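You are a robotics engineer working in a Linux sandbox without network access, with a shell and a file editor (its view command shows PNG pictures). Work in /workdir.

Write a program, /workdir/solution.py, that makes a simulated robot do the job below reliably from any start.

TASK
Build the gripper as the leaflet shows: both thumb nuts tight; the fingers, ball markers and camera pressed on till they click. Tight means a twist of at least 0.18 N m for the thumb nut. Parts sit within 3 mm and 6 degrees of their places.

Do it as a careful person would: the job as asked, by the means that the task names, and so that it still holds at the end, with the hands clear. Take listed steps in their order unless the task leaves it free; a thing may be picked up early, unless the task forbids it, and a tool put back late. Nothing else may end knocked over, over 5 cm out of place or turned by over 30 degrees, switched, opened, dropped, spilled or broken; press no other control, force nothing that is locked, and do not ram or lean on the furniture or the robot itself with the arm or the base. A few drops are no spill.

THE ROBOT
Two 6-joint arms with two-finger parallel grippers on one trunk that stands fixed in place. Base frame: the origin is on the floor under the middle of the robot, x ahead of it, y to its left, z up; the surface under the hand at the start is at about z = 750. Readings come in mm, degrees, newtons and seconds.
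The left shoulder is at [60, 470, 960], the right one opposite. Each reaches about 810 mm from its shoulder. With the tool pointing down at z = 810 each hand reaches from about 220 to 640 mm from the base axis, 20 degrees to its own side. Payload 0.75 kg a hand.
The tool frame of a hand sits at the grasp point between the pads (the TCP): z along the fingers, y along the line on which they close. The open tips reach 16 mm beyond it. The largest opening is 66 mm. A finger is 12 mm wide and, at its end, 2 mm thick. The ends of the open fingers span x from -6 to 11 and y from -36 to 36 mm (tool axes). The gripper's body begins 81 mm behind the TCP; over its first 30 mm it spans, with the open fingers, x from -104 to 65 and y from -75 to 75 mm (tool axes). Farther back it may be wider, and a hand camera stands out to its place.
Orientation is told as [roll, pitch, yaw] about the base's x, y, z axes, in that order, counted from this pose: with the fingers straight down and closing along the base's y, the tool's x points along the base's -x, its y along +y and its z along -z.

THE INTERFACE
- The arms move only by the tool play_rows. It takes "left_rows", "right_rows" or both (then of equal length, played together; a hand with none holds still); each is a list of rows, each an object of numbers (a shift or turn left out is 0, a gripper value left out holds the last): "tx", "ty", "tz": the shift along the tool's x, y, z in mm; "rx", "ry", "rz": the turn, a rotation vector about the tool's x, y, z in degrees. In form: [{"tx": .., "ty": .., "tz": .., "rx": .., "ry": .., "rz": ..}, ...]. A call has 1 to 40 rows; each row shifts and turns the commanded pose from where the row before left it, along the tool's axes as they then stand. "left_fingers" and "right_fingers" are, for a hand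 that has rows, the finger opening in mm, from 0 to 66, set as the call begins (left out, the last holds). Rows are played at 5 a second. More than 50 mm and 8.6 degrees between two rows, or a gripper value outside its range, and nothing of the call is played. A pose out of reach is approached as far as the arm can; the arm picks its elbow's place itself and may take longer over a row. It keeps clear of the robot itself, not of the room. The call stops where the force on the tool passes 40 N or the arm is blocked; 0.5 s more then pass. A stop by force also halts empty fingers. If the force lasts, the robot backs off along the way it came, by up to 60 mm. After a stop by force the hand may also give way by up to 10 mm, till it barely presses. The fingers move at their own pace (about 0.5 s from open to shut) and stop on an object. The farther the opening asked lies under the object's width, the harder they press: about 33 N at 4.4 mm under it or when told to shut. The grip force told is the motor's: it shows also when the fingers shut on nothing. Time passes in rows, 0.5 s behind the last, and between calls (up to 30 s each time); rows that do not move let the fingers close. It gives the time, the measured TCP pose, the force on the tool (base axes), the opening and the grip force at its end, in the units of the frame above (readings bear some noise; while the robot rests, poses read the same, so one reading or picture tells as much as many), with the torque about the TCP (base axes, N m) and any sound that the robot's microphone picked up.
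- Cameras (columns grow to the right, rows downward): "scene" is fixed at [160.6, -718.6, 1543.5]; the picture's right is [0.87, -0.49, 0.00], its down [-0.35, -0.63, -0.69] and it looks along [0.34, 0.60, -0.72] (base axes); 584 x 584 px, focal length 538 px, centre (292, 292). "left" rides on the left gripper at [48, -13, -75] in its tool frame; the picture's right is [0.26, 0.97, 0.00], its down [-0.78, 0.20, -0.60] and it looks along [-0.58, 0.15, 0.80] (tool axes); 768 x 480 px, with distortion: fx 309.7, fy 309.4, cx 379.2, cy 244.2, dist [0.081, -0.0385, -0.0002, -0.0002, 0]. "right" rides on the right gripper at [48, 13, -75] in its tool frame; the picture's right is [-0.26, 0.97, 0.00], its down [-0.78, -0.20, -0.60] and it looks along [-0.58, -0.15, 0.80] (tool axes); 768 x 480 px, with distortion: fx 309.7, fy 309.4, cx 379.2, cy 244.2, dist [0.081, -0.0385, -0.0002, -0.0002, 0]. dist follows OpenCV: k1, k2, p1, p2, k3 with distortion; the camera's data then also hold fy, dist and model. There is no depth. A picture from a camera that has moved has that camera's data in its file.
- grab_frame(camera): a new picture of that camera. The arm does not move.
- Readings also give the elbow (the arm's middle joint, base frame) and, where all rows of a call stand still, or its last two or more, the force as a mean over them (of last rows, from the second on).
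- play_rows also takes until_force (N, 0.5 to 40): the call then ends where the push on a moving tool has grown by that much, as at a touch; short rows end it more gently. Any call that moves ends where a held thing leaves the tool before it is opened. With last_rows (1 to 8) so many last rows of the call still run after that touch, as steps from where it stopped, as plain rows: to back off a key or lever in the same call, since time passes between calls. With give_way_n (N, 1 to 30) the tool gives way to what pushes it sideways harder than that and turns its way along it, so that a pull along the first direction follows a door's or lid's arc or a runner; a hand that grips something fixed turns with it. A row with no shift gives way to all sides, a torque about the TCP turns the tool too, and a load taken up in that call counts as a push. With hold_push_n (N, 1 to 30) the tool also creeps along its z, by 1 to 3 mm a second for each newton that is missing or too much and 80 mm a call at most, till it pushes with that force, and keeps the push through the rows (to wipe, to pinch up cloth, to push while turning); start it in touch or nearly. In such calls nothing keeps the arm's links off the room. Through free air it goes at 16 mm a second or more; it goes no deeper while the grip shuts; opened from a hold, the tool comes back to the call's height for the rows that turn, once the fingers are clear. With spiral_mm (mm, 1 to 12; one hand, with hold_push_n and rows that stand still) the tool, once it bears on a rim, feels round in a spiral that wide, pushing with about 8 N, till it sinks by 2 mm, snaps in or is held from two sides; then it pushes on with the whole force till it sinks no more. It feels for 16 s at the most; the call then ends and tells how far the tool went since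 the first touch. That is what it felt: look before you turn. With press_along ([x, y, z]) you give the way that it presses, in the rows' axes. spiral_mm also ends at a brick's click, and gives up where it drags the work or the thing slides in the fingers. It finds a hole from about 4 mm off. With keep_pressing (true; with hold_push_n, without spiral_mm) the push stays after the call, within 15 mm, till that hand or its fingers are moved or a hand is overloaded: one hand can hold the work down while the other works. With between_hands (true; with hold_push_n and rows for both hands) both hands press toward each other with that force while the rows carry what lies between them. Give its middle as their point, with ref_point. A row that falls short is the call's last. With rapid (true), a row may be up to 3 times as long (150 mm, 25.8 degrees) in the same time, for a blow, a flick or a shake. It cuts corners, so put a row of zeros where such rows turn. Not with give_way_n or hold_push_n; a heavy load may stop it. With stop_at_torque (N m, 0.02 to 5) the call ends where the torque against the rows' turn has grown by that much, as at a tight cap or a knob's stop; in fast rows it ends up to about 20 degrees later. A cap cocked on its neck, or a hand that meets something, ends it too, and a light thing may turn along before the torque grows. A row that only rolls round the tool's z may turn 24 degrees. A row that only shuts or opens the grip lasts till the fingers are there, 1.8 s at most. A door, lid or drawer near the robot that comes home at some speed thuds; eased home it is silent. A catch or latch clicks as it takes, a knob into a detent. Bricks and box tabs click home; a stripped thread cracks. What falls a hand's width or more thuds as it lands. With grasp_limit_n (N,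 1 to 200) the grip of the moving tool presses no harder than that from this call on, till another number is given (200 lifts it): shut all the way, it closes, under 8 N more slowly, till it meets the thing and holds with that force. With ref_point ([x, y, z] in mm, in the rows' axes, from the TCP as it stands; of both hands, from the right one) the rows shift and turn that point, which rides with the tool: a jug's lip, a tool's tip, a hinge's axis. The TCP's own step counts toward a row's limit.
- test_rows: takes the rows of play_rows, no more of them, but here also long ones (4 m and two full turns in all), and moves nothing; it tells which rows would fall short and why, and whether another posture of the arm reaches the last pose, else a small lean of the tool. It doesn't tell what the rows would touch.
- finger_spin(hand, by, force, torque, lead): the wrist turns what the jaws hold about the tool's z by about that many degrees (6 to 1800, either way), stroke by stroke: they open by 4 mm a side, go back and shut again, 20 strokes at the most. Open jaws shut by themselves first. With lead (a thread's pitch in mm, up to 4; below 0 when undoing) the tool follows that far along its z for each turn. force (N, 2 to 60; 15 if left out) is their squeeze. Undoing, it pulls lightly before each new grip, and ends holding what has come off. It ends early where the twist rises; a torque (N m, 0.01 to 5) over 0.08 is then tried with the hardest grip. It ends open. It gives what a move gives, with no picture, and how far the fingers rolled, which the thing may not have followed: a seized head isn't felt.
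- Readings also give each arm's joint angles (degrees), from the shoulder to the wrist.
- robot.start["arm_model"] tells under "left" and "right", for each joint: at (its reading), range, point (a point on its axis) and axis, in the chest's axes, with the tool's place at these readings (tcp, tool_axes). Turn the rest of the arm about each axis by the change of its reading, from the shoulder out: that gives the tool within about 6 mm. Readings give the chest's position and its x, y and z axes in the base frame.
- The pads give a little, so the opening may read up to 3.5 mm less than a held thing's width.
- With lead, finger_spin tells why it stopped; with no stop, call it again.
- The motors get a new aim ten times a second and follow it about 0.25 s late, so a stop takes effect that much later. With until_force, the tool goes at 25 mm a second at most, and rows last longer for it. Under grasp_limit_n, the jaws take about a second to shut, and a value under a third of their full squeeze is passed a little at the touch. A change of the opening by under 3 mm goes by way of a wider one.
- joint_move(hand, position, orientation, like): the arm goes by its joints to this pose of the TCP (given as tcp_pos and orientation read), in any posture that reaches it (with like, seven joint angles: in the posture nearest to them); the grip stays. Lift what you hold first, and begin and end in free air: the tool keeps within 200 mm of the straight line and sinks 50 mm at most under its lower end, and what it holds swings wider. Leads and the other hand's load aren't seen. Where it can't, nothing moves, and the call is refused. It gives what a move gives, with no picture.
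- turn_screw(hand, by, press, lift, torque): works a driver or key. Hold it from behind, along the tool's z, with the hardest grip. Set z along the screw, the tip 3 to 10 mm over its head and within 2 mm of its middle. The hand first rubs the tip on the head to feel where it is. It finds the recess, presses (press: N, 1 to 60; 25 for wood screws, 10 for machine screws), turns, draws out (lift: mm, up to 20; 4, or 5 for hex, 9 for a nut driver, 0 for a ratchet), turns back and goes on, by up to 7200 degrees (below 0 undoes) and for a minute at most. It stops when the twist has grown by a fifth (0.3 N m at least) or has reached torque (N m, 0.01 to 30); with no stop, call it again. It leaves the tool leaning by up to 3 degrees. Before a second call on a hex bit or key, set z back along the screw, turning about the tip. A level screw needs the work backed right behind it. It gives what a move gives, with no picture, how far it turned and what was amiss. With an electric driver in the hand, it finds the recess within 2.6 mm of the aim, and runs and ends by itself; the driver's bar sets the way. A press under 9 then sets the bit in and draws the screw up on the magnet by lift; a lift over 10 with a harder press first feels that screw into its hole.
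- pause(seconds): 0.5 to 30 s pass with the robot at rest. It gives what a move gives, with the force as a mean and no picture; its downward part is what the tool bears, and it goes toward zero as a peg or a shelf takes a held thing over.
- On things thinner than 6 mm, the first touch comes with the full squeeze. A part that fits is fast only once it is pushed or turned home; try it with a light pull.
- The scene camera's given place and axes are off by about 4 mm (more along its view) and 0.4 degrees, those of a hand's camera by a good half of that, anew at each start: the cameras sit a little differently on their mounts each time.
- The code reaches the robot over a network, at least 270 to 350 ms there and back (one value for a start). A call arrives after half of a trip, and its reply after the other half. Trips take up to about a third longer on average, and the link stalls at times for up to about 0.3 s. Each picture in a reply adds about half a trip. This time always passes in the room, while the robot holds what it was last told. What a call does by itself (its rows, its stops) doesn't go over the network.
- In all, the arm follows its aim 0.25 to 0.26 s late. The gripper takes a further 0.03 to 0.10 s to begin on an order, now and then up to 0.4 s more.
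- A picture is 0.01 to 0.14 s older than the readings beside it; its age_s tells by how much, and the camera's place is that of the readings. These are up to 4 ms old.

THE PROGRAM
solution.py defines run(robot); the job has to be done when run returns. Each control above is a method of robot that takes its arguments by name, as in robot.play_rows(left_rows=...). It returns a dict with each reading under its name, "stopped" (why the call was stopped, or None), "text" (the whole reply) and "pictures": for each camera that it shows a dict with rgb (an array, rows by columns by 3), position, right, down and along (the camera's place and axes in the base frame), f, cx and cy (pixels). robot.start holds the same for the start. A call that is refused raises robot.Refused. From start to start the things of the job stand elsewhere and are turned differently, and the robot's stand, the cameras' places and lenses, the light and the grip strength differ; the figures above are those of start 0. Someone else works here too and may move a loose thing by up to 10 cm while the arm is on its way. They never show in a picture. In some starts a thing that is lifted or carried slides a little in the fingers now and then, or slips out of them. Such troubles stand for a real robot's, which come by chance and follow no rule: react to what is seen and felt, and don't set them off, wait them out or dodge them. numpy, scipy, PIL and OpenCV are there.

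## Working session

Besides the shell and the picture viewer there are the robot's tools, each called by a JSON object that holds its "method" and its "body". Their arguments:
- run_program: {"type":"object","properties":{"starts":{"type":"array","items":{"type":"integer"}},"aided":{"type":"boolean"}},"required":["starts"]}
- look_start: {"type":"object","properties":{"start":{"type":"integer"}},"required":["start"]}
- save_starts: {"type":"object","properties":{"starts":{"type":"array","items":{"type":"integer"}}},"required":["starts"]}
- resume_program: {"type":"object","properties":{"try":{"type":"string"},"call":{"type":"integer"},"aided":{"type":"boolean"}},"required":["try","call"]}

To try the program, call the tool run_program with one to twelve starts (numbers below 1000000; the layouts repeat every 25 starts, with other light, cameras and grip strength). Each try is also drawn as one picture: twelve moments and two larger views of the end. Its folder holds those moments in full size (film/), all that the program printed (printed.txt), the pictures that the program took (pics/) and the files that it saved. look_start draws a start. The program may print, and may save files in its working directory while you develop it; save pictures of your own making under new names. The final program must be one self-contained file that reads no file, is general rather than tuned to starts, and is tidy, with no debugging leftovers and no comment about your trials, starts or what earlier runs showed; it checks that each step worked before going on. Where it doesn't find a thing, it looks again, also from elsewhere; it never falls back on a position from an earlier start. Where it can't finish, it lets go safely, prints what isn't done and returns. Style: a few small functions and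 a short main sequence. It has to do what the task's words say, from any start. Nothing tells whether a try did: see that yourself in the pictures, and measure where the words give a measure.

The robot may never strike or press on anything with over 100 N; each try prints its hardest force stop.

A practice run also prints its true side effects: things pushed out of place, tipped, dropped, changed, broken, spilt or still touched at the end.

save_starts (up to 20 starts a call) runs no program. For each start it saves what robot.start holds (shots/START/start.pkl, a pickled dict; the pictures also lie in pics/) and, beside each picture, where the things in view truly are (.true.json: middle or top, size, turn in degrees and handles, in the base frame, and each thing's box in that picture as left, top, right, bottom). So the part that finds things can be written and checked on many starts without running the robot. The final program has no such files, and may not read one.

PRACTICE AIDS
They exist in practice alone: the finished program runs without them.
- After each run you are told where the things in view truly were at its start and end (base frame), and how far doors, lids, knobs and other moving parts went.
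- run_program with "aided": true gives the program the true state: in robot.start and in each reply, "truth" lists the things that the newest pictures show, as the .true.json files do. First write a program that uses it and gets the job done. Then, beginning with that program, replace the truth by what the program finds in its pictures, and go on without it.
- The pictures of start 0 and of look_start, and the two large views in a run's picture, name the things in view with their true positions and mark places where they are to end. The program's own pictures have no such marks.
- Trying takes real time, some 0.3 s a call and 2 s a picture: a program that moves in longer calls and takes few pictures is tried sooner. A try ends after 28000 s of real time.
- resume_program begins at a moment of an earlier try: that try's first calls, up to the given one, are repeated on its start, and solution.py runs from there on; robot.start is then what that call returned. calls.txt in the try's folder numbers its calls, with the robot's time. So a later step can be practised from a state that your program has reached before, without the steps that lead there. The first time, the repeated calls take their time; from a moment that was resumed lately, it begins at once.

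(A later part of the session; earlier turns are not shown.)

```bash
cd /workdir; wc -l src/*; cat src/j_moves.py
```

```text
    86 src/a_geom.py
   136 src/b_shape.py
   189 src/c_parts.py
   148 src/d_see.py
   227 src/e_find.py
   183 src/f_arm.py
    91 src/g_hand.py
   183 src/h_plan.py
   235 src/i_bench.py
   269 src/j_moves.py
   310 src/k_build.py
    41 src/l_main.py
  2098 total


# ---------------------------------------------------------------- fine moves


def miss(arm, goal, points):
    """How far these points (tool axes) lie beside where the goal would have them, at the most."""
    return np.linalg.norm((apply(arm.pose, points) - apply(goal, points))[:, :2], axis=1).max()


def creep(arm, goal, way, points, tolerance, tries=3):
    """Stop exactly at a pose, with every joint ready to go on in the direction `way`.

    Joints with friction can't make small corrections, so each try backs off and comes again with a better command.
    """
    q = joints_for(arm.side, goal)
    ahead = joints_for(arm.side, shift(*6 * np.array(way)) @ goal) - q
    sense = np.where(ahead < 0, -1, 1)
    back = sense * np.maximum(np.abs(ahead), 0.55)
    for k in range(tries):
        end = q - arm.errors[:6] + arm.sag + FRICTION * sense
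        if not arm.play([end - back - 2 * FRICTION * sense] * 2 + [end - back * part for part in np.linspace(0.8, 0, 6)]):
            return
        off = gap_between(arm.pose, goal)[0]
        arm.sag = np.clip(arm.sag + (q - arm.q) * (0.85 if off > 2.2 else 0.5), SAG - 2, SAG + 2)
        log("   creep", round(miss(arm, goal, points), 2), twist(inv(goal) @ arm.pose))  #LOG
        if miss(arm, goal, points) < tolerance * (1 + 0.25 * k) and off < 2.5:
            return


def retreat(arm, opening):
    """Open the jaws and draw the hand back along its fingers."""
    arm.let_go(opening)
    arm.slide(arm.pose @ shift(z=-APPROACH), 9)


# ---------------------------------------------------------------- searching


def refit(bench, shot, thing):
    """Mend a thing's pose from a close shot. False if it is not there any more."""
    kind, others = thing.kind, hiding(bench.things(thing)[1:], [thing.middle])
    fits = [fit_thing(shot, kind, thing.pose, others)]
    if fits[0].score < 0.7:
        level = max(TABLE, lowest(balls_of(thing)) - kind.wobble[0] - 4)
        fits += detect(shot, kind, spots_near(thing.middle, 25, 25, level), True, 2, others)[:1]
    best = max(fits, key=lambda fit: fit.score + 0.04 * (fit is fits[0]) + 0.04 * fit.upright)
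    agreed = max(np.divide(best.off(thing.pose), (9, 15))) < 1
    log("  refit", kind.name, [round(fit.score, 2) for fit in fits], twist(inv(thing.pose) @ best.pose), best.upright, error_of(best))  #LOG
    keep(shot, "refit", [(best.shape, best.pose)])  #LOG
    if best.score < (0.42 if thing.sure and agreed else 0.54):
        bench.loose.remove(thing)
        return False
    thing.looks = (thing.looks + 1) * agreed
    thing.sure = best.sure or agreed and (thing.sure or best.upright or thing.looks > 1)
    thing.pose, thing.score = best.pose, max(best.score, 0.56)
    return True


def inspect(bench, kind, least):
    """Take closer looks at doubtful parts of this kind, likeliest first. Pauses after each part."""
    for thing in sorted(bench.loose, key=lambda thing: -thing.score):
        if thing.kind is kind and not thing.sure and thing.score > least:
            arm = nearer_arm(bench, thing.middle)
            for swing in (0, 70, -70):
                shot = look(bench, arm, thing.middle, 160 + kind.shape.size / 3, 0.6, swing) or look(bench, arm, thing.middle, 240, 0.6, swing)
                if shot and (not refit(bench, shot, thing) or thing.sure):
                    break
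            else:
                bench.loose.remove(thing)
            yield


def search_assembly(bench, kind):
    """Look from several sides for a part that has dropped onto the assembly or into its place. Pauses after each look."""
    levels, misses = (10, 21 if bench.open_steps(DECK) else 59 if bench.open_steps(COVER) else 66), 0
    for swing, arm in itertools.product((-50, 50), bench.arms.values()):
        shot = look(bench, arm, apply(bench.gauge.base, (0, 0, 40)), 220, 0.5, swing)
        base = shot and measure_base(bench, arm, shot)
        if base is not None:
            others = hiding(bench.assembly(), [base[:3, 3]])
            fits = [fit_thing(shot, kind, base @ bench.place_of(step) @ shift(z=share * step.depth), others)
                    for step in bench.open_steps(kind) for share in (0, 0.5, 1)]
            bench.loose += [fit for fit in fits if fit.score > 0.5]
            notice(bench, shot, [kind], apply(base, list(itertools.product(range(-80, 81, 40), (-40, 0, 40), levels))), True)
            keep(shot, "assembly", [(t.shape, t.pose) for t in bench.loose if t.kind is kind])  #LOG
        elif shot and (misses := misses + 1) == 2:
            find_base(bench)
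        yield


def search(bench, kind, lost_at):
    """Look for parts of a kind, first near where one was lost and then all over the table. Pauses after each look."""
    middle = bench.gauge.base[:3, 3] if lost_at is None else lost_at
    cells = sorted(table_cells(bench), key=lambda cell: norm(cell - middle))
    near = [cell for cell in cells if lost_at is not None and norm((cell - middle)[:2]) < 150]
    rounds = [sweep(bench, [kind], area, distance, True, swing)
              for area, distance, swing in ((near, 240, 0), (near, 220, 80), (cells, 290, 30), (cells, 250, -40))]
    rounds.insert(0 if lost_at is not None and norm((lost_at - bench.gauge.base[:3, 3])[:2]) < 110 else 3, search_assembly(bench, kind))
    for looks in rounds:
        for _ in looks:
            yield
            yield from inspect(bench, kind, 0.52)
        yield from inspect(bench, kind, 0.45)


def locate(bench, kind):
    """The loose parts of this kind, after a search if some are missing."""
    for _ in itertools.chain([None], search(bench, kind, bench.lost_at)):
        found = [thing for thing in bench.likeliest(kind) if thing.sure]
        if len(found) == len(bench.open_steps(kind)):
            break
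    bench.lost_at = None
    if not found:
        raise Trouble("it was not found")
    return found


# ---------------------------------------------------------------- taking and putting down


def measure_load(arm, shot, lying=None, others=()):
    """Mend the pose of the part in the hand from a shot. False if it is not seen there.

    A part that was just taken is less well known, and may still be turned as it was `lying` (tool axes).
    """
    load, pad, fits = arm.load, arm.pose @ shift(*PAD), []
    guesses = [(load.pose, (0.7, 0.4, 0.7, 0.6, 1.2, 0.6) if lying is None else (2, 1, 1.5, 1.2, 3, 1.5), 2), (load.pose, (5, 1, 5, 2, 12, 3), 14)]
    if lying is not None and abs(rotvec(lying @ inv(load.pose))[0]) > 6:
        guesses.append((lying, (3, 2, 3, 5, 4, 2), 8))
    for guess, spread, tries in guesses:
        pose, match, _ = best_fit(shot, [(load.shape, shift(*-PAD) @ guess)], belief(pad, *spread), others, tries, (12, 7, 4, 2))
        fits.append((match, pose @ shift(*-PAD) @ guess))
        if fits[0][0] > 0.62:
            break
    match, pose = max(fits, key=lambda fit: fit[0] + 0.06 * (fit is fits[0]))
    log("  load", load.kind.name, [round(fit[0], 2) for fit in fits], twist(inv(pad) @ pose @ inv(load.pose) @ shift(*PAD)), "gap", arm.gap)  #LOG
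    keep(shot, "load", [(load.shape, pose)])  #LOG
    if match > 0.35:
        load.pose = inv(arm.pose) @ pose
    return match > 0.35


def check_load(arm, lying=None):
    """Take a shot that shows the part in the hand, and mend its pose."""
    for _ in range(2):
        shot = take_shot(arm)
        if measure_load(arm, shot, lying):
            return shot
        arm.slide(shift(z=12) @ arm.pose, 4)
    raise Trouble("it does not lie in the jaws as it should")


def check_place(bench, arm, thing):
    """Look from above a grasp whether the thing is still there, and mend its pose."""
    before, shot = thing.pose, take_shot(arm)
    if thing.kind is BASE:
        thing.pose = base_in(bench, arm, shot)
    elif not refit(bench, shot, thing):
        bench.lost_at = thing.middle
        raise Trouble("it is not where it was")
    if norm(thing.middle - apply(before, thing.shape.middle)) > 10 or gap_between(before, thing.pose)[1] > 12:
        raise Trouble("it lies otherwise than it seemed")


def base_in(bench, arm, shot):
    pose = measure_base(bench, arm, shot)
    bench.base_lost = pose is None
    if bench.base_lost:
        raise Trouble("the base is not where it was")
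    return pose


def grip(bench, plan):
    """Close the hand on the plan's thing."""
    arm, thing, grasp = bench.arms[plan.side], plan.thing, plan.grasp
    hold = inv(thing.pose) @ plan.tool
    above = shift(z=-min(APPROACH - 15, 24 - apply(inv(hold), corners_of(thing.shape))[:, 2].min()))
    go(bench, arm, plan.tool @ shift(z=-APPROACH), grasp.opening)
    check_place(bench, arm, thing)
    arm.slide(thing.pose @ hold @ above @ shift(z=-6), 12)
    creep(arm, thing.pose @ hold @ above, plan.tool[:3, 2], [PAD], 1.3)
    check_place(bench, arm, thing)
    tool = thing.pose @ hold
    if miss(arm, tool @ above, [PAD]) > 2:
        creep(arm, tool @ above, tool[:3, 2], [PAD], 1.3, 2)
    arm.slide(tool, 4)
    if (inv(tool) @ arm.pose)[2, 3] < -3:
        arm.slide(tool @ shift(z=-1), 1)
    slip = twist(inv(tool) @ arm.pose)
    arm.set_fingers(0)
    log("  at grasp", slip, "gap", arm.gap, grasp.width)  #LOG
    if not -5 < arm.gap - grasp.width < 2.5:
        thing.missed.append(plan.tool)
        retreat(arm, grasp.opening)
        raise Trouble("the grasp missed")
    arm.load, arm.origin = Thing(thing.kind, shift(-slip[0], 0, -slip[2]) @ inv(grasp.tool)), thing.pose
    bench.loose = [other for other in bench.loose if other is not thing]


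def pick(bench, plan):
    """Take the plan's thing and lift it."""
    arm = bench.arms[plan.side]
    grip(bench, plan)
    lying = inv(arm.pose) @ arm.origin
    arm.slide(raised(arm.side, arm.pose, 45), 7)
    check_load(arm, lying)


def put_down(bench, arm, goal):
    """Set the held part down at this pose and let go."""
    load, arm.origin = arm.load, None
    go(bench, arm, raised(arm.side, goal @ inv(load.pose), 25))
    measure_load(arm, take_shot(arm))
    tool = goal @ inv(load.pose)
    creep(arm, shift(z=14) @ tool, (0, 0, -1), [PAD], 3, 2)
    arm.slide(shift(z=-2) @ tool, 2.5)
    log("  put", twist(inv(goal) @ arm.pose @ load.pose))  #LOG
    bench.loose.append(Thing(load.kind, shift(*(arm.pose @ load.pose - goal)[:2, 3]) @ goal, 0.8))
    retreat(arm, min(66, arm.gap + 14))


def free_spots(bench, thing, sides):
    """Poses (cost, pose) for a part on the front strip or the middle of the table, in easy reach of one of these arms."""
    things, carrier, spots, goals = bench.things(thing), nearer_arm(bench, thing.middle).side, [], []
    for x, y in itertools.product(range(270, 490, 25), range(-560, 561, 35)):
        spot = np.array([x, y, TABLE])
        if x < 330 or abs(y) < 150:
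            spans = {side: norm((spot - shoulder(side))[:2]) for side in SIDES}
            excess = max(0, min(abs(spans[side] - 400) for side in sides) - 60) / 50, max(0, spans[carrier] - 560) / 70
            gap = clearance(np.array([[*spot, thing.shape.size / 2 + 35]]), things)
            spots.append((crowding(gap + 30, 60) + norm(excess) ** 2 + norm(spot - thing.middle) / 500, spot))
    for cost, spot in sorted(spots, key=lambda item: item[0])[:4]:
        goals += [(cost, shift(*spot) @ turn(z=yaw)) for yaw in range(0, 360, 30)]
        inward = heading(shoulder(carrier) - spot)
        goals += [(cost + 9, shift(*spot) @ turn(z=inward - heading(rest[:3, 2])) @ rest)
                  for rest in rest_poses(thing.kind, True) if abs(rest[2, 2]) < 0.1 and not thing.upright]
    return goals


def free_hands(bench):
    """After trouble: put a part that is still held back where it was taken, and let go."""
    for arm in bench.arms.values():
        if arm.load is not None and arm.origin is not None:
            arm.slide(raised(arm.side, arm.pose, 35), 6)
            put_down(bench, arm, arm.origin)
        elif arm.load is not None:
            bench.lost_at, bench.base_lost = apply(arm.pose, PAD), bench.base_lost or arm.load.kind is BASE
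            retreat(arm, min(66, arm.gap + 14))


def bring_base_near(bench, attempt):
    """Slide the base to where both arms can work on it from above. True once it is there."""
    base = Thing(BASE, bench.gauge.base)
    path = plan_slide(base.pose, bench.things(base), attempt)
    plan = path and plan_carry(base, [(0, path[-1])], bench.things(base), 30, 40, path[::2])
    log("base plan", plan and (plan.side, plan.grasp.pitch, plan.grasp.width, round(plan.cost, 1), twist(plan.goal)))  #LOG
    if plan:
        arm = bench.arms[plan.side]
        grip(bench, plan)
        arm.origin = None
        try:
            arm.follow([joints_for(arm.side, shift(z=1) @ pose @ inv(arm.load.pose)) for pose in path])
        finally:
            bench.gauge.base = arm.pose @ arm.load.pose
            bench.gauge.base[2, 3] = base.pose[2, 3]
        retreat(arm, plan.grasp.opening)
        bench.base_lost = not confirm_base(bench, arm, bench.gauge.base)
    return not path
```

```bash
cd /workdir; cat src/k_build.py src/l_main.py
```

```text
# ---------------------------------------------------------------- building

PITCH, THREAD = 1.0, 5.9  # mm that a nut sinks in one turn, and in all before it can get tight
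STROKE = 142.0            # degrees that the wrist rolls either way
FIRM, TIGHT = 0.1, 0.25   # N m
DROOP = shift(y=-6) @ turn(x=4.5) @ shift(y=6)  # how a rack tips in its slot under a finger's weight


def key_points(kind):
    """The points of a part's underside that must come into line."""
    half = 0.9 * kind.shape.high[0] * bool(kind.turns)
    return np.array([(-half, 0, 0), (half, 0, 0)])


def dipped(step, aside, height, share=1.0):
    """A pose of the part in its seat's axes: its first corner this far inside and above its place, with this share of its lean."""
    if step.lean is None:
        return shift(z=height)
    corner = step.kind.shape.low
    return shift(*corner + (aside, aside, height)) @ turn(*np.multiply(step.lean, share)) @ shift(*-corner)


def line_up(bench, arm, step, place):
    """Bring the held part over its place, just clear of it. Gives the seat's pose."""
    go(bench, arm, bench.gauge.base @ place @ dipped(step, 2, step.rise + 16) @ inv(arm.load.pose))
    for k in range(4):
        seat = base_in(bench, arm, check_load(arm)) @ place
        goal, points = seat @ dipped(step, 2, step.rise + 4) @ inv(arm.load.pose), apply(arm.load.pose, key_points(step.kind))
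        log("  line", round(miss(arm, goal, points), 2), twist(inv(goal) @ arm.pose))  #LOG
        if k == 3 or k and miss(arm, goal, points) < 0.6 + 0.4 * k and gap_between(arm.pose, goal)[0] < 3:
            return seat
        creep(arm, goal, (0, 0, -1), points, 0.8, 2)


def sight_seat(bench, arm, place, seat):
    """Measure the held part and the base anew. Gives the seat's pose."""
    shot = take_shot(arm)
    measure_load(arm, shot, others=hiding(bench.assembly(), [seat[:3, 3]]))
    base = measure_base(bench, arm, shot)
    return seat if base is None else base @ place


def height_over(arm, seat):
    """How far the higher end of the held part is above its seat."""
    return apply(inv(seat) @ arm.pose @ arm.load.pose, key_points(arm.load.kind))[:, 2].max()


def bear(arm, seat, force, radius=0.0):
    """Press the held part toward its seat with about this force, circling out to this radius, and ease off again."""
    off, long = twist(inv(seat) @ arm.pose @ arm.load.pose), arm.load.kind.long
    level = shift(z=off[2]) @ turn(*off[3:5] * long * bool(radius))
    radii = [radius * min(1, k / 14) for k in range(22 if radius else 5)] + [0]
    circle = [shift(*apply(turn(z=50 * k), (out, 0, 0))) @ turn(z=0.7 * out * long * math.sin(1.4 * k)) for k, out in enumerate(radii)]
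    extra = np.outer(np.minimum(1, np.arange(1, len(circle) + 1) / 4), give(arm.side, arm.q, seat[:3, 3], np.array([0, 0, -force])))
    arm.follow([joints_for(arm.side, seat @ pose @ level @ inv(arm.load.pose)) for pose in circle], extra=extra)
    log("  bear", force, radius, twist(inv(seat) @ arm.pose @ arm.load.pose), arm.reply[arm.side + "_force"], arm.clicked)  #LOG
    if force > 5:
        arm.play([arm.command - extra[-1] * share for share in (0.5, 0.9)] if not arm.astray else [arm.command])


def lean_in(arm, step, seat):
    """Start the held part into its pocket: one corner first, then against the walls, then upright."""
    stops = [(2, step.depth - 5, 1), (-2.5, step.depth - 6, 1), (-2.5, step.depth - 7, 0), (0, 1, 0)]
    poses = [arm.pose] + [seat @ dipped(step, *stop) @ inv(arm.load.pose) for stop in stops]
    arm.follow([q for a, b in zip(poses, poses[1:]) for q in arm.line(b, 1.3, a, 2)])
    log("  entered", twist(inv(seat) @ arm.pose @ arm.load.pose), arm.reply[arm.side + "_force"], arm.clicked)  #LOG


def peck(arm, step, seat):
    """Start the held part onto its pegs with light dips, each aimed against the miss of the one before."""
    aim = seat
    for _ in range(3):
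        top, bottom = (aim @ shift(z=step.depth + height) @ inv(arm.load.pose) for height in (4, -6))
        arm.follow(arm.line(top, 2.2) + arm.line(bottom, 1.8, top) + [joints_for(arm.side, bottom)])
        off = twist(inv(seat) @ arm.pose @ arm.load.pose)
        log("  peck", off, arm.reply[arm.side + "_force"], arm.clicked)  #LOG
        if height_over(arm, seat) < step.depth - 3:
            return
        aim = aim @ shift(*-0.5 * off[:2]) @ turn(z=-0.5 * off[5])


def enter(bench, arm, step, place):
    """Start the held part into its place. Gives the seat's pose, and whether the part has begun to go in."""
    seat = line_up(bench, arm, step, place)
    if step.finish == "screw":
        arm.slide(seat @ shift(z=step.depth - 3) @ inv(arm.load.pose), 1.5)
    else:
        (lean_in if step.lean else peck)(arm, step, seat)
    for radius in (2.5, 4, 0):
        seat = sight_seat(bench, arm, place, seat)
        log("  at", twist(inv(seat) @ arm.pose @ arm.load.pose))  #LOG
        begun = arm.clicked or started(step, seat, arm.pose @ arm.load.pose, 1.4 if step.finish == "screw" else 4)
        if begun or not radius:
            return seat, begun
        bear(arm, seat, 2.5, radius)


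def started(step, seat, pose, play=4.0):
    """Whether a part at this pose has begun to go into its place."""
    points = apply(inv(seat) @ pose, key_points(step.kind))
    return (pose[2, 2] > 0.95 and norm(points.mean(0)[:2]) < play
            and points[:, 2].max() < step.depth + (2 if step.finish == "screw" else -3))


def push_home(bench, arm, step, place, seat):
    """Slide the held part on as far as it goes, and press it where it catches or has to click. True once it is home."""
    height = np.inf
    for force, radius in ((5, 0), (5, 2.5), (9, 0), (14, 0), (0, 0)) if step.finish else ((4, 0), (4, 2.5), (4, 3.5), (0, 0)):
        if not arm.clicked and height_over(arm, seat) < height - 2.5:
            arm.slide(seat @ shift(z=-1) @ inv(arm.load.pose), 2.5)
            log("  lowered", twist(inv(seat) @ arm.pose @ arm.load.pose), arm.reply[arm.side + "_force"], arm.clicked)  #LOG
        if not arm.clicked:
            seat = sight_seat(bench, arm, place, seat)
        height = height_over(arm, seat)
        log("  height", round(height, 1))  #LOG
        if arm.clicked or not step.finish and height < (1.7 if force else 4.5):
            return True
        if force and (force < 6 or height < 7):
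            bear(arm, seat, force, radius)
    return False


def wrist_angle(side, q):
    """The wrist's roll, counted the way that tightens a nut."""
    return -SIDES[side] * q[5]


def roll(arm, aim, angle, fingers=None, **options):
    """Set the fingers, then roll the wrist to this angle while the other joints keep the commands `aim`. False if it was stopped."""
    start, end = arm.command[5], -SIDES[arm.side] * angle
    angles = [start] * 2 * (fingers is not None) + list(np.linspace(start, end, int(abs(end - start) / 23) + 2))
    return arm.play([np.r_[aim[:5], last] for last in angles], fingers, **options)


def wind_back(arm, aim, seat):
    """Let go of the nut, roll back and see that the jaws stand round it. Gives the commands that keep them there."""
    roll(arm, aim, -STROKE, 44)
    goal = seat @ shift(z=22) @ DOWN
    goal = goal @ turn(z=twist(inv(goal) @ arm.pose)[5])
    off = twist(inv(goal) @ arm.pose)
    log("  back", off)  #LOG
    if norm(off[:2]) > 1.6 or abs(off[2]) > 2:
        creep(arm, goal, (0, 0, -1), np.zeros((1, 3)), 1)
    return arm.command


def tighten(arm, aim, drag):
    """Turn on in steps, bearing down so that the base stays put, and read the twist less the wrist's drag.

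    True once the nut is tight, False if it or the base slips first, and None at the end of the stroke.
    """
    aim, twists, firm = aim + give(arm.side, arm.q, arm.pose[:3, 3], np.array([0, 0, -5])), [0], True
    while (angle := wrist_angle(arm.side, arm.command)) < STROKE + 15 * firm:
        roll(arm, aim, angle + (4 if firm else 16))
        twists.append(arm.reply[arm.side + "_ft_torque"][2] - drag)
        firm = twists[-1] > FIRM
        log("  tighten", round(angle), round(twists[-1], 2), round(drag, 2), arm.gap, arm.pose[:3, 3])  #LOG
        if arm.gap < 20 or sum(value > FIRM for value in twists) > 12:
            return False
        if min(twists[-2:]) >= TIGHT or sum(twists[-5:]) >= 4.3 * TIGHT:
            return True


def screw_down(arm, seat, thread):
    """Turn the held nut down its post: briskly for so many mm of thread, then feeling for the twist. True once it is tight."""
    aim, brisk, drags, arm.load = arm.command, 360 * thread / PITCH, [0.12, 0.12], None
    for _ in range(12):
        start = wrist_angle(arm.side, arm.command)
        free = roll(arm, aim, min(STROKE, start + max(brisk, 5)), 0, stop_at_torque=0.3)
        log("  stroke", free, round(brisk), (inv(seat) @ arm.pose)[:3, 3], arm.gap, arm.reply[arm.side + "_ft_torque"])  #LOG
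        if free and start + brisk > STROKE and arm.gap > 20:
            drags.append(np.clip(arm.reply[arm.side + "_ft_torque"][2], 0.05, 0.25))
        elif (tight := tighten(arm, aim, np.mean(drags))) is not None:
            return tight
        brisk -= wrist_angle(arm.side, arm.command) - start
        aim = wind_back(arm, aim, seat)
    return False


def insert(bench, arm, step, place):
    """Bring the held part home in its place. False if it is on its thread but not tight."""
    for _ in range(3 if step.kind.long else 5):
        seat, arm.clicked = bench.gauge.base @ place, False
        resumed = started(step, seat, arm.pose @ arm.load.pose, 6)
        seat, begun = (seat, True) if resumed else enter(bench, arm, step, place)
        if begun and step.finish == "screw":
            return screw_down(arm, seat, height_over(arm, seat) - 2.5 if resumed else THREAD)
        if begun and push_home(bench, arm, step, place, seat):
            return True
        arm.slide(shift(z=step.rise + 14 - (arm.pose @ arm.load.pose - seat)[2, 3]) @ arm.pose, 5)
    raise Trouble("it does not go in")


def fit_in_place(bench, arm, shot, step, place):
    """How well a shot shows a step's part at about this place, and its pose in the axes of that place."""
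    base = base_in(bench, arm, shot)
    others = [(shape, base @ other) for shape, other in bench.members() if other is not place]
    pose, match, _ = best_fit(shot, [(step.kind.shape, np.eye(4))], belief(base @ place, 1.5, 1.5, 1.5, 1.5, 1.5, 2), others, 6)
    log("  seat", step.kind.name, round(match, 2), twist(inv(base @ place) @ pose), truth_of(step, place))  #LOG
    keep(shot, "seat", [(step.kind.shape, pose)])  #LOG
    return match * min(1, 0.35 + 0.8 * colour_match(shot, step.kind.shape, pose, others)), inv(base @ place) @ pose


def check_seat(bench, arm, step, place):
    """Look, from several sides if need be, whether a part sits in its place; count it as built only if it does."""
    bench.built[step] = place
    arm.set_fingers(66)
    for swing in (None, 40, -40):
        with contextlib.suppress(Trouble):
            if bench.base_lost:
                find_base(bench)
            shot = take_shot(arm) if swing is None else look(bench, arm, apply(bench.gauge.base @ place, step.kind.shape.middle), 190, 0.6, swing)
            match, pose = fit_in_place(bench, arm, shot, step, place) if shot else (0, None)
            if match > 0.42 and max(np.divide(Thing(step.kind, pose).off(np.eye(4)), (2.8, 5))) < 1:
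                return
    del bench.built[step]
    raise Trouble("it does not sit in its place")


def preview(bench, plan, step):
    """With the hand still empty, measure what the part will hide: the base, and the sliding part that is to carry it."""
    arm = bench.arms[plan.side]
    go(bench, arm, shift(z=step.rise + 16) @ plan.goal @ plan.grasp.tool, plan.grasp.opening)
    if step.host is None:
        base_in(bench, arm, take_shot(arm))
        return
    match, pose = fit_in_place(bench, arm, take_shot(arm), step.host, bench.built[step.host])
    if match > 0.42:
        bench.built[step.host] = bench.built[step.host] @ shift(*apply(pose, step.place[:3, 3])[:2] - step.place[:2, 3])


def plan_aside(bench, thing, sides):
    """A plan to stand a part on a free spot of the table, in easy reach of one of these arms."""
    return plan_carry(thing, free_spots(bench, thing, sides), bench.things(thing), 60, 150, rough=True)


def plans_for(bench, thing, steps, movable):
    """Plans for a part as (cost, plan, step): straight to its place, or (with no step) to where it is easier to take."""
    things, plans = bench.things(thing), []
    seats = [(0, bench.seat_of(step) @ same) for step in steps for same in alike(thing.kind)]
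    direct = plan_carry(thing, seats, things, 12, 0 if steps[0].finish == "screw" else 60)
    if direct:
        plans.append((direct.cost, direct, min(steps, key=lambda step: norm((bench.seat_of(step) - direct.goal)[:3, 3]))))
    if movable and (not direct or direct.cost > 9):
        straight = [grasp for grasp in grasps_of(thing.kind) if grasp.pitch == 0]
        sides = [side for side in SIDES if any(put_pose(side, grasp, seats, things, 12)[0] < 6 for grasp in straight)]
        aside = plan_aside(bench, thing, sides or SIDES)
        plans += [(aside.cost + 7 + 4 * bench.moves, aside, None)] if aside else []
    thing.sure = thing.sure and bool(plans)
    return plans


def choose(bench, kind):
    """The best plan for a part of this kind, and its step; no step if the plan only moves it, or a part that is in its way."""
    parts, steps, movable = locate(bench, kind), bench.open_steps(kind), True
    for thing, step in itertools.product(parts, steps):
        if started(step, bench.seat_of(step), thing.pose):
            parts, steps, movable = [thing], [step], step.finish != "screw"
    plans = [plan for thing in parts for plan in plans_for(bench, thing, steps, movable)]
    log("plans", [(round(c, 1), d and STEPS.index(d), p.side, p.grasp.pitch, p.grasp.width, p.grasp.opening, p.thing.middle.round().tolist(), p.thing.upright) for c, p, d in plans])  #LOG
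    if plans:
        return min(plans, key=lambda item: item[0])[1:]
    for other in sorted(bench.loose, key=lambda other: norm(other.middle - parts[0].middle)):
        if other.sure and norm(other.middle - parts[0].middle) < 130 and (plan := plan_aside(bench, other, SIDES)):
            return plan, None
    raise Trouble("there is no way to take it")


def take(bench, plan, step):
    """Take the part for a step, and leave it where it is if it has begun to go in. Gives its place on the base."""
    arm, seat = bench.arms[plan.side], bench.seat_of(step)
    way_round = inv(seat) @ plan.goal
    if started(step, seat, plan.thing.pose):
        grip(bench, plan)
        way_round = min(alike(step.kind), key=lambda same: gap_between(seat @ same, arm.pose @ arm.load.pose)[1])
        return bench.place_of(step) @ way_round
    if step.kind.long or step.host:
        preview(bench, plan, step)
    pick(bench, plan)
    if step.finish == "screw":  # begin with the wrist wound back
        way_round = min(alike(NUT), key=lambda same: abs(wrist_angle(arm.side, joints_for(arm.side, seat @ same @ inv(arm.load.pose))) + 90))
    return bench.place_of(step) @ way_round


def build(bench, kind):
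    """Bring a part of this kind to its place, or nearer to it. True once it sits there."""
    plan, step = choose(bench, kind)
    arm = bench.arms[plan.side]
    if step is None:
        pick(bench, plan)
        put_down(bench, arm, plan.goal)
        bench.moves += 1
        return False
    place = take(bench, plan, step)
    home = insert(bench, arm, step, place)
    retreat(arm, plan.grasp.release)
    bench.lost_at = apply(bench.gauge.base, place[:3, 3])
    if not home:
        bench.loose.append(Thing(kind, base_in(bench, arm, take_shot(arm)) @ place @ shift(z=3), 0.7))
        raise Trouble("it does not get tight")
    if step.finish != "click":
        check_seat(bench, arm, step, place)
    elif not arm.clicked:
        raise Trouble("it came off again")
    elif step.host:
        bench.built[step.host] = bench.built[step.host] @ DROOP
        place = bench.place_of(step)
    bench.built[step], bench.lost_at, bench.moves = place, None, 0
    return True


# ---------------------------------------------------------------- the job


def persist(bench, name, action):
    """Repeat an action till it has worked, tidying up after each trouble."""
    for attempt in range(12):
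        try:
            free_hands(bench)
            if bench.base_lost:
                find_base(bench)
            if action(attempt):
                return
        except (Trouble, bench.robot.Refused) as trouble:
            print(f"The {name}: {trouble}.")
            log("TROUBLE", name, trouble)  #LOG
    raise Trouble(f"gave up on the {name}")


def finish(bench):
    """Let go, take the hands clear and tell what is not done."""
    for action in (free_hands, free_hands, *(functools.partial(travel, arm=arm, goal=park_pose(side)) for side, arm in bench.arms.items())):
        try:
            action(bench)
        except (Trouble, bench.robot.Refused) as trouble:
            print(f"While clearing the hands: {trouble}.")
    missing = [step.kind.name for step in STEPS if step not in bench.built]
    print("Not done: " + ", ".join(missing) + "." if missing else "The gripper is built.")


def run(robot):
    bench = Bench(robot)
    try:
        persist(bench, "table", lambda _: survey(bench))
        persist(bench, "base", lambda attempt: bring_base_near(bench, attempt))
        for step in STEPS:
            persist(bench, step.kind.name, lambda _: build(bench, step.kind))
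    except Trouble as trouble:
        print(f"Stopped: {trouble}.")
    finish(bench)
```

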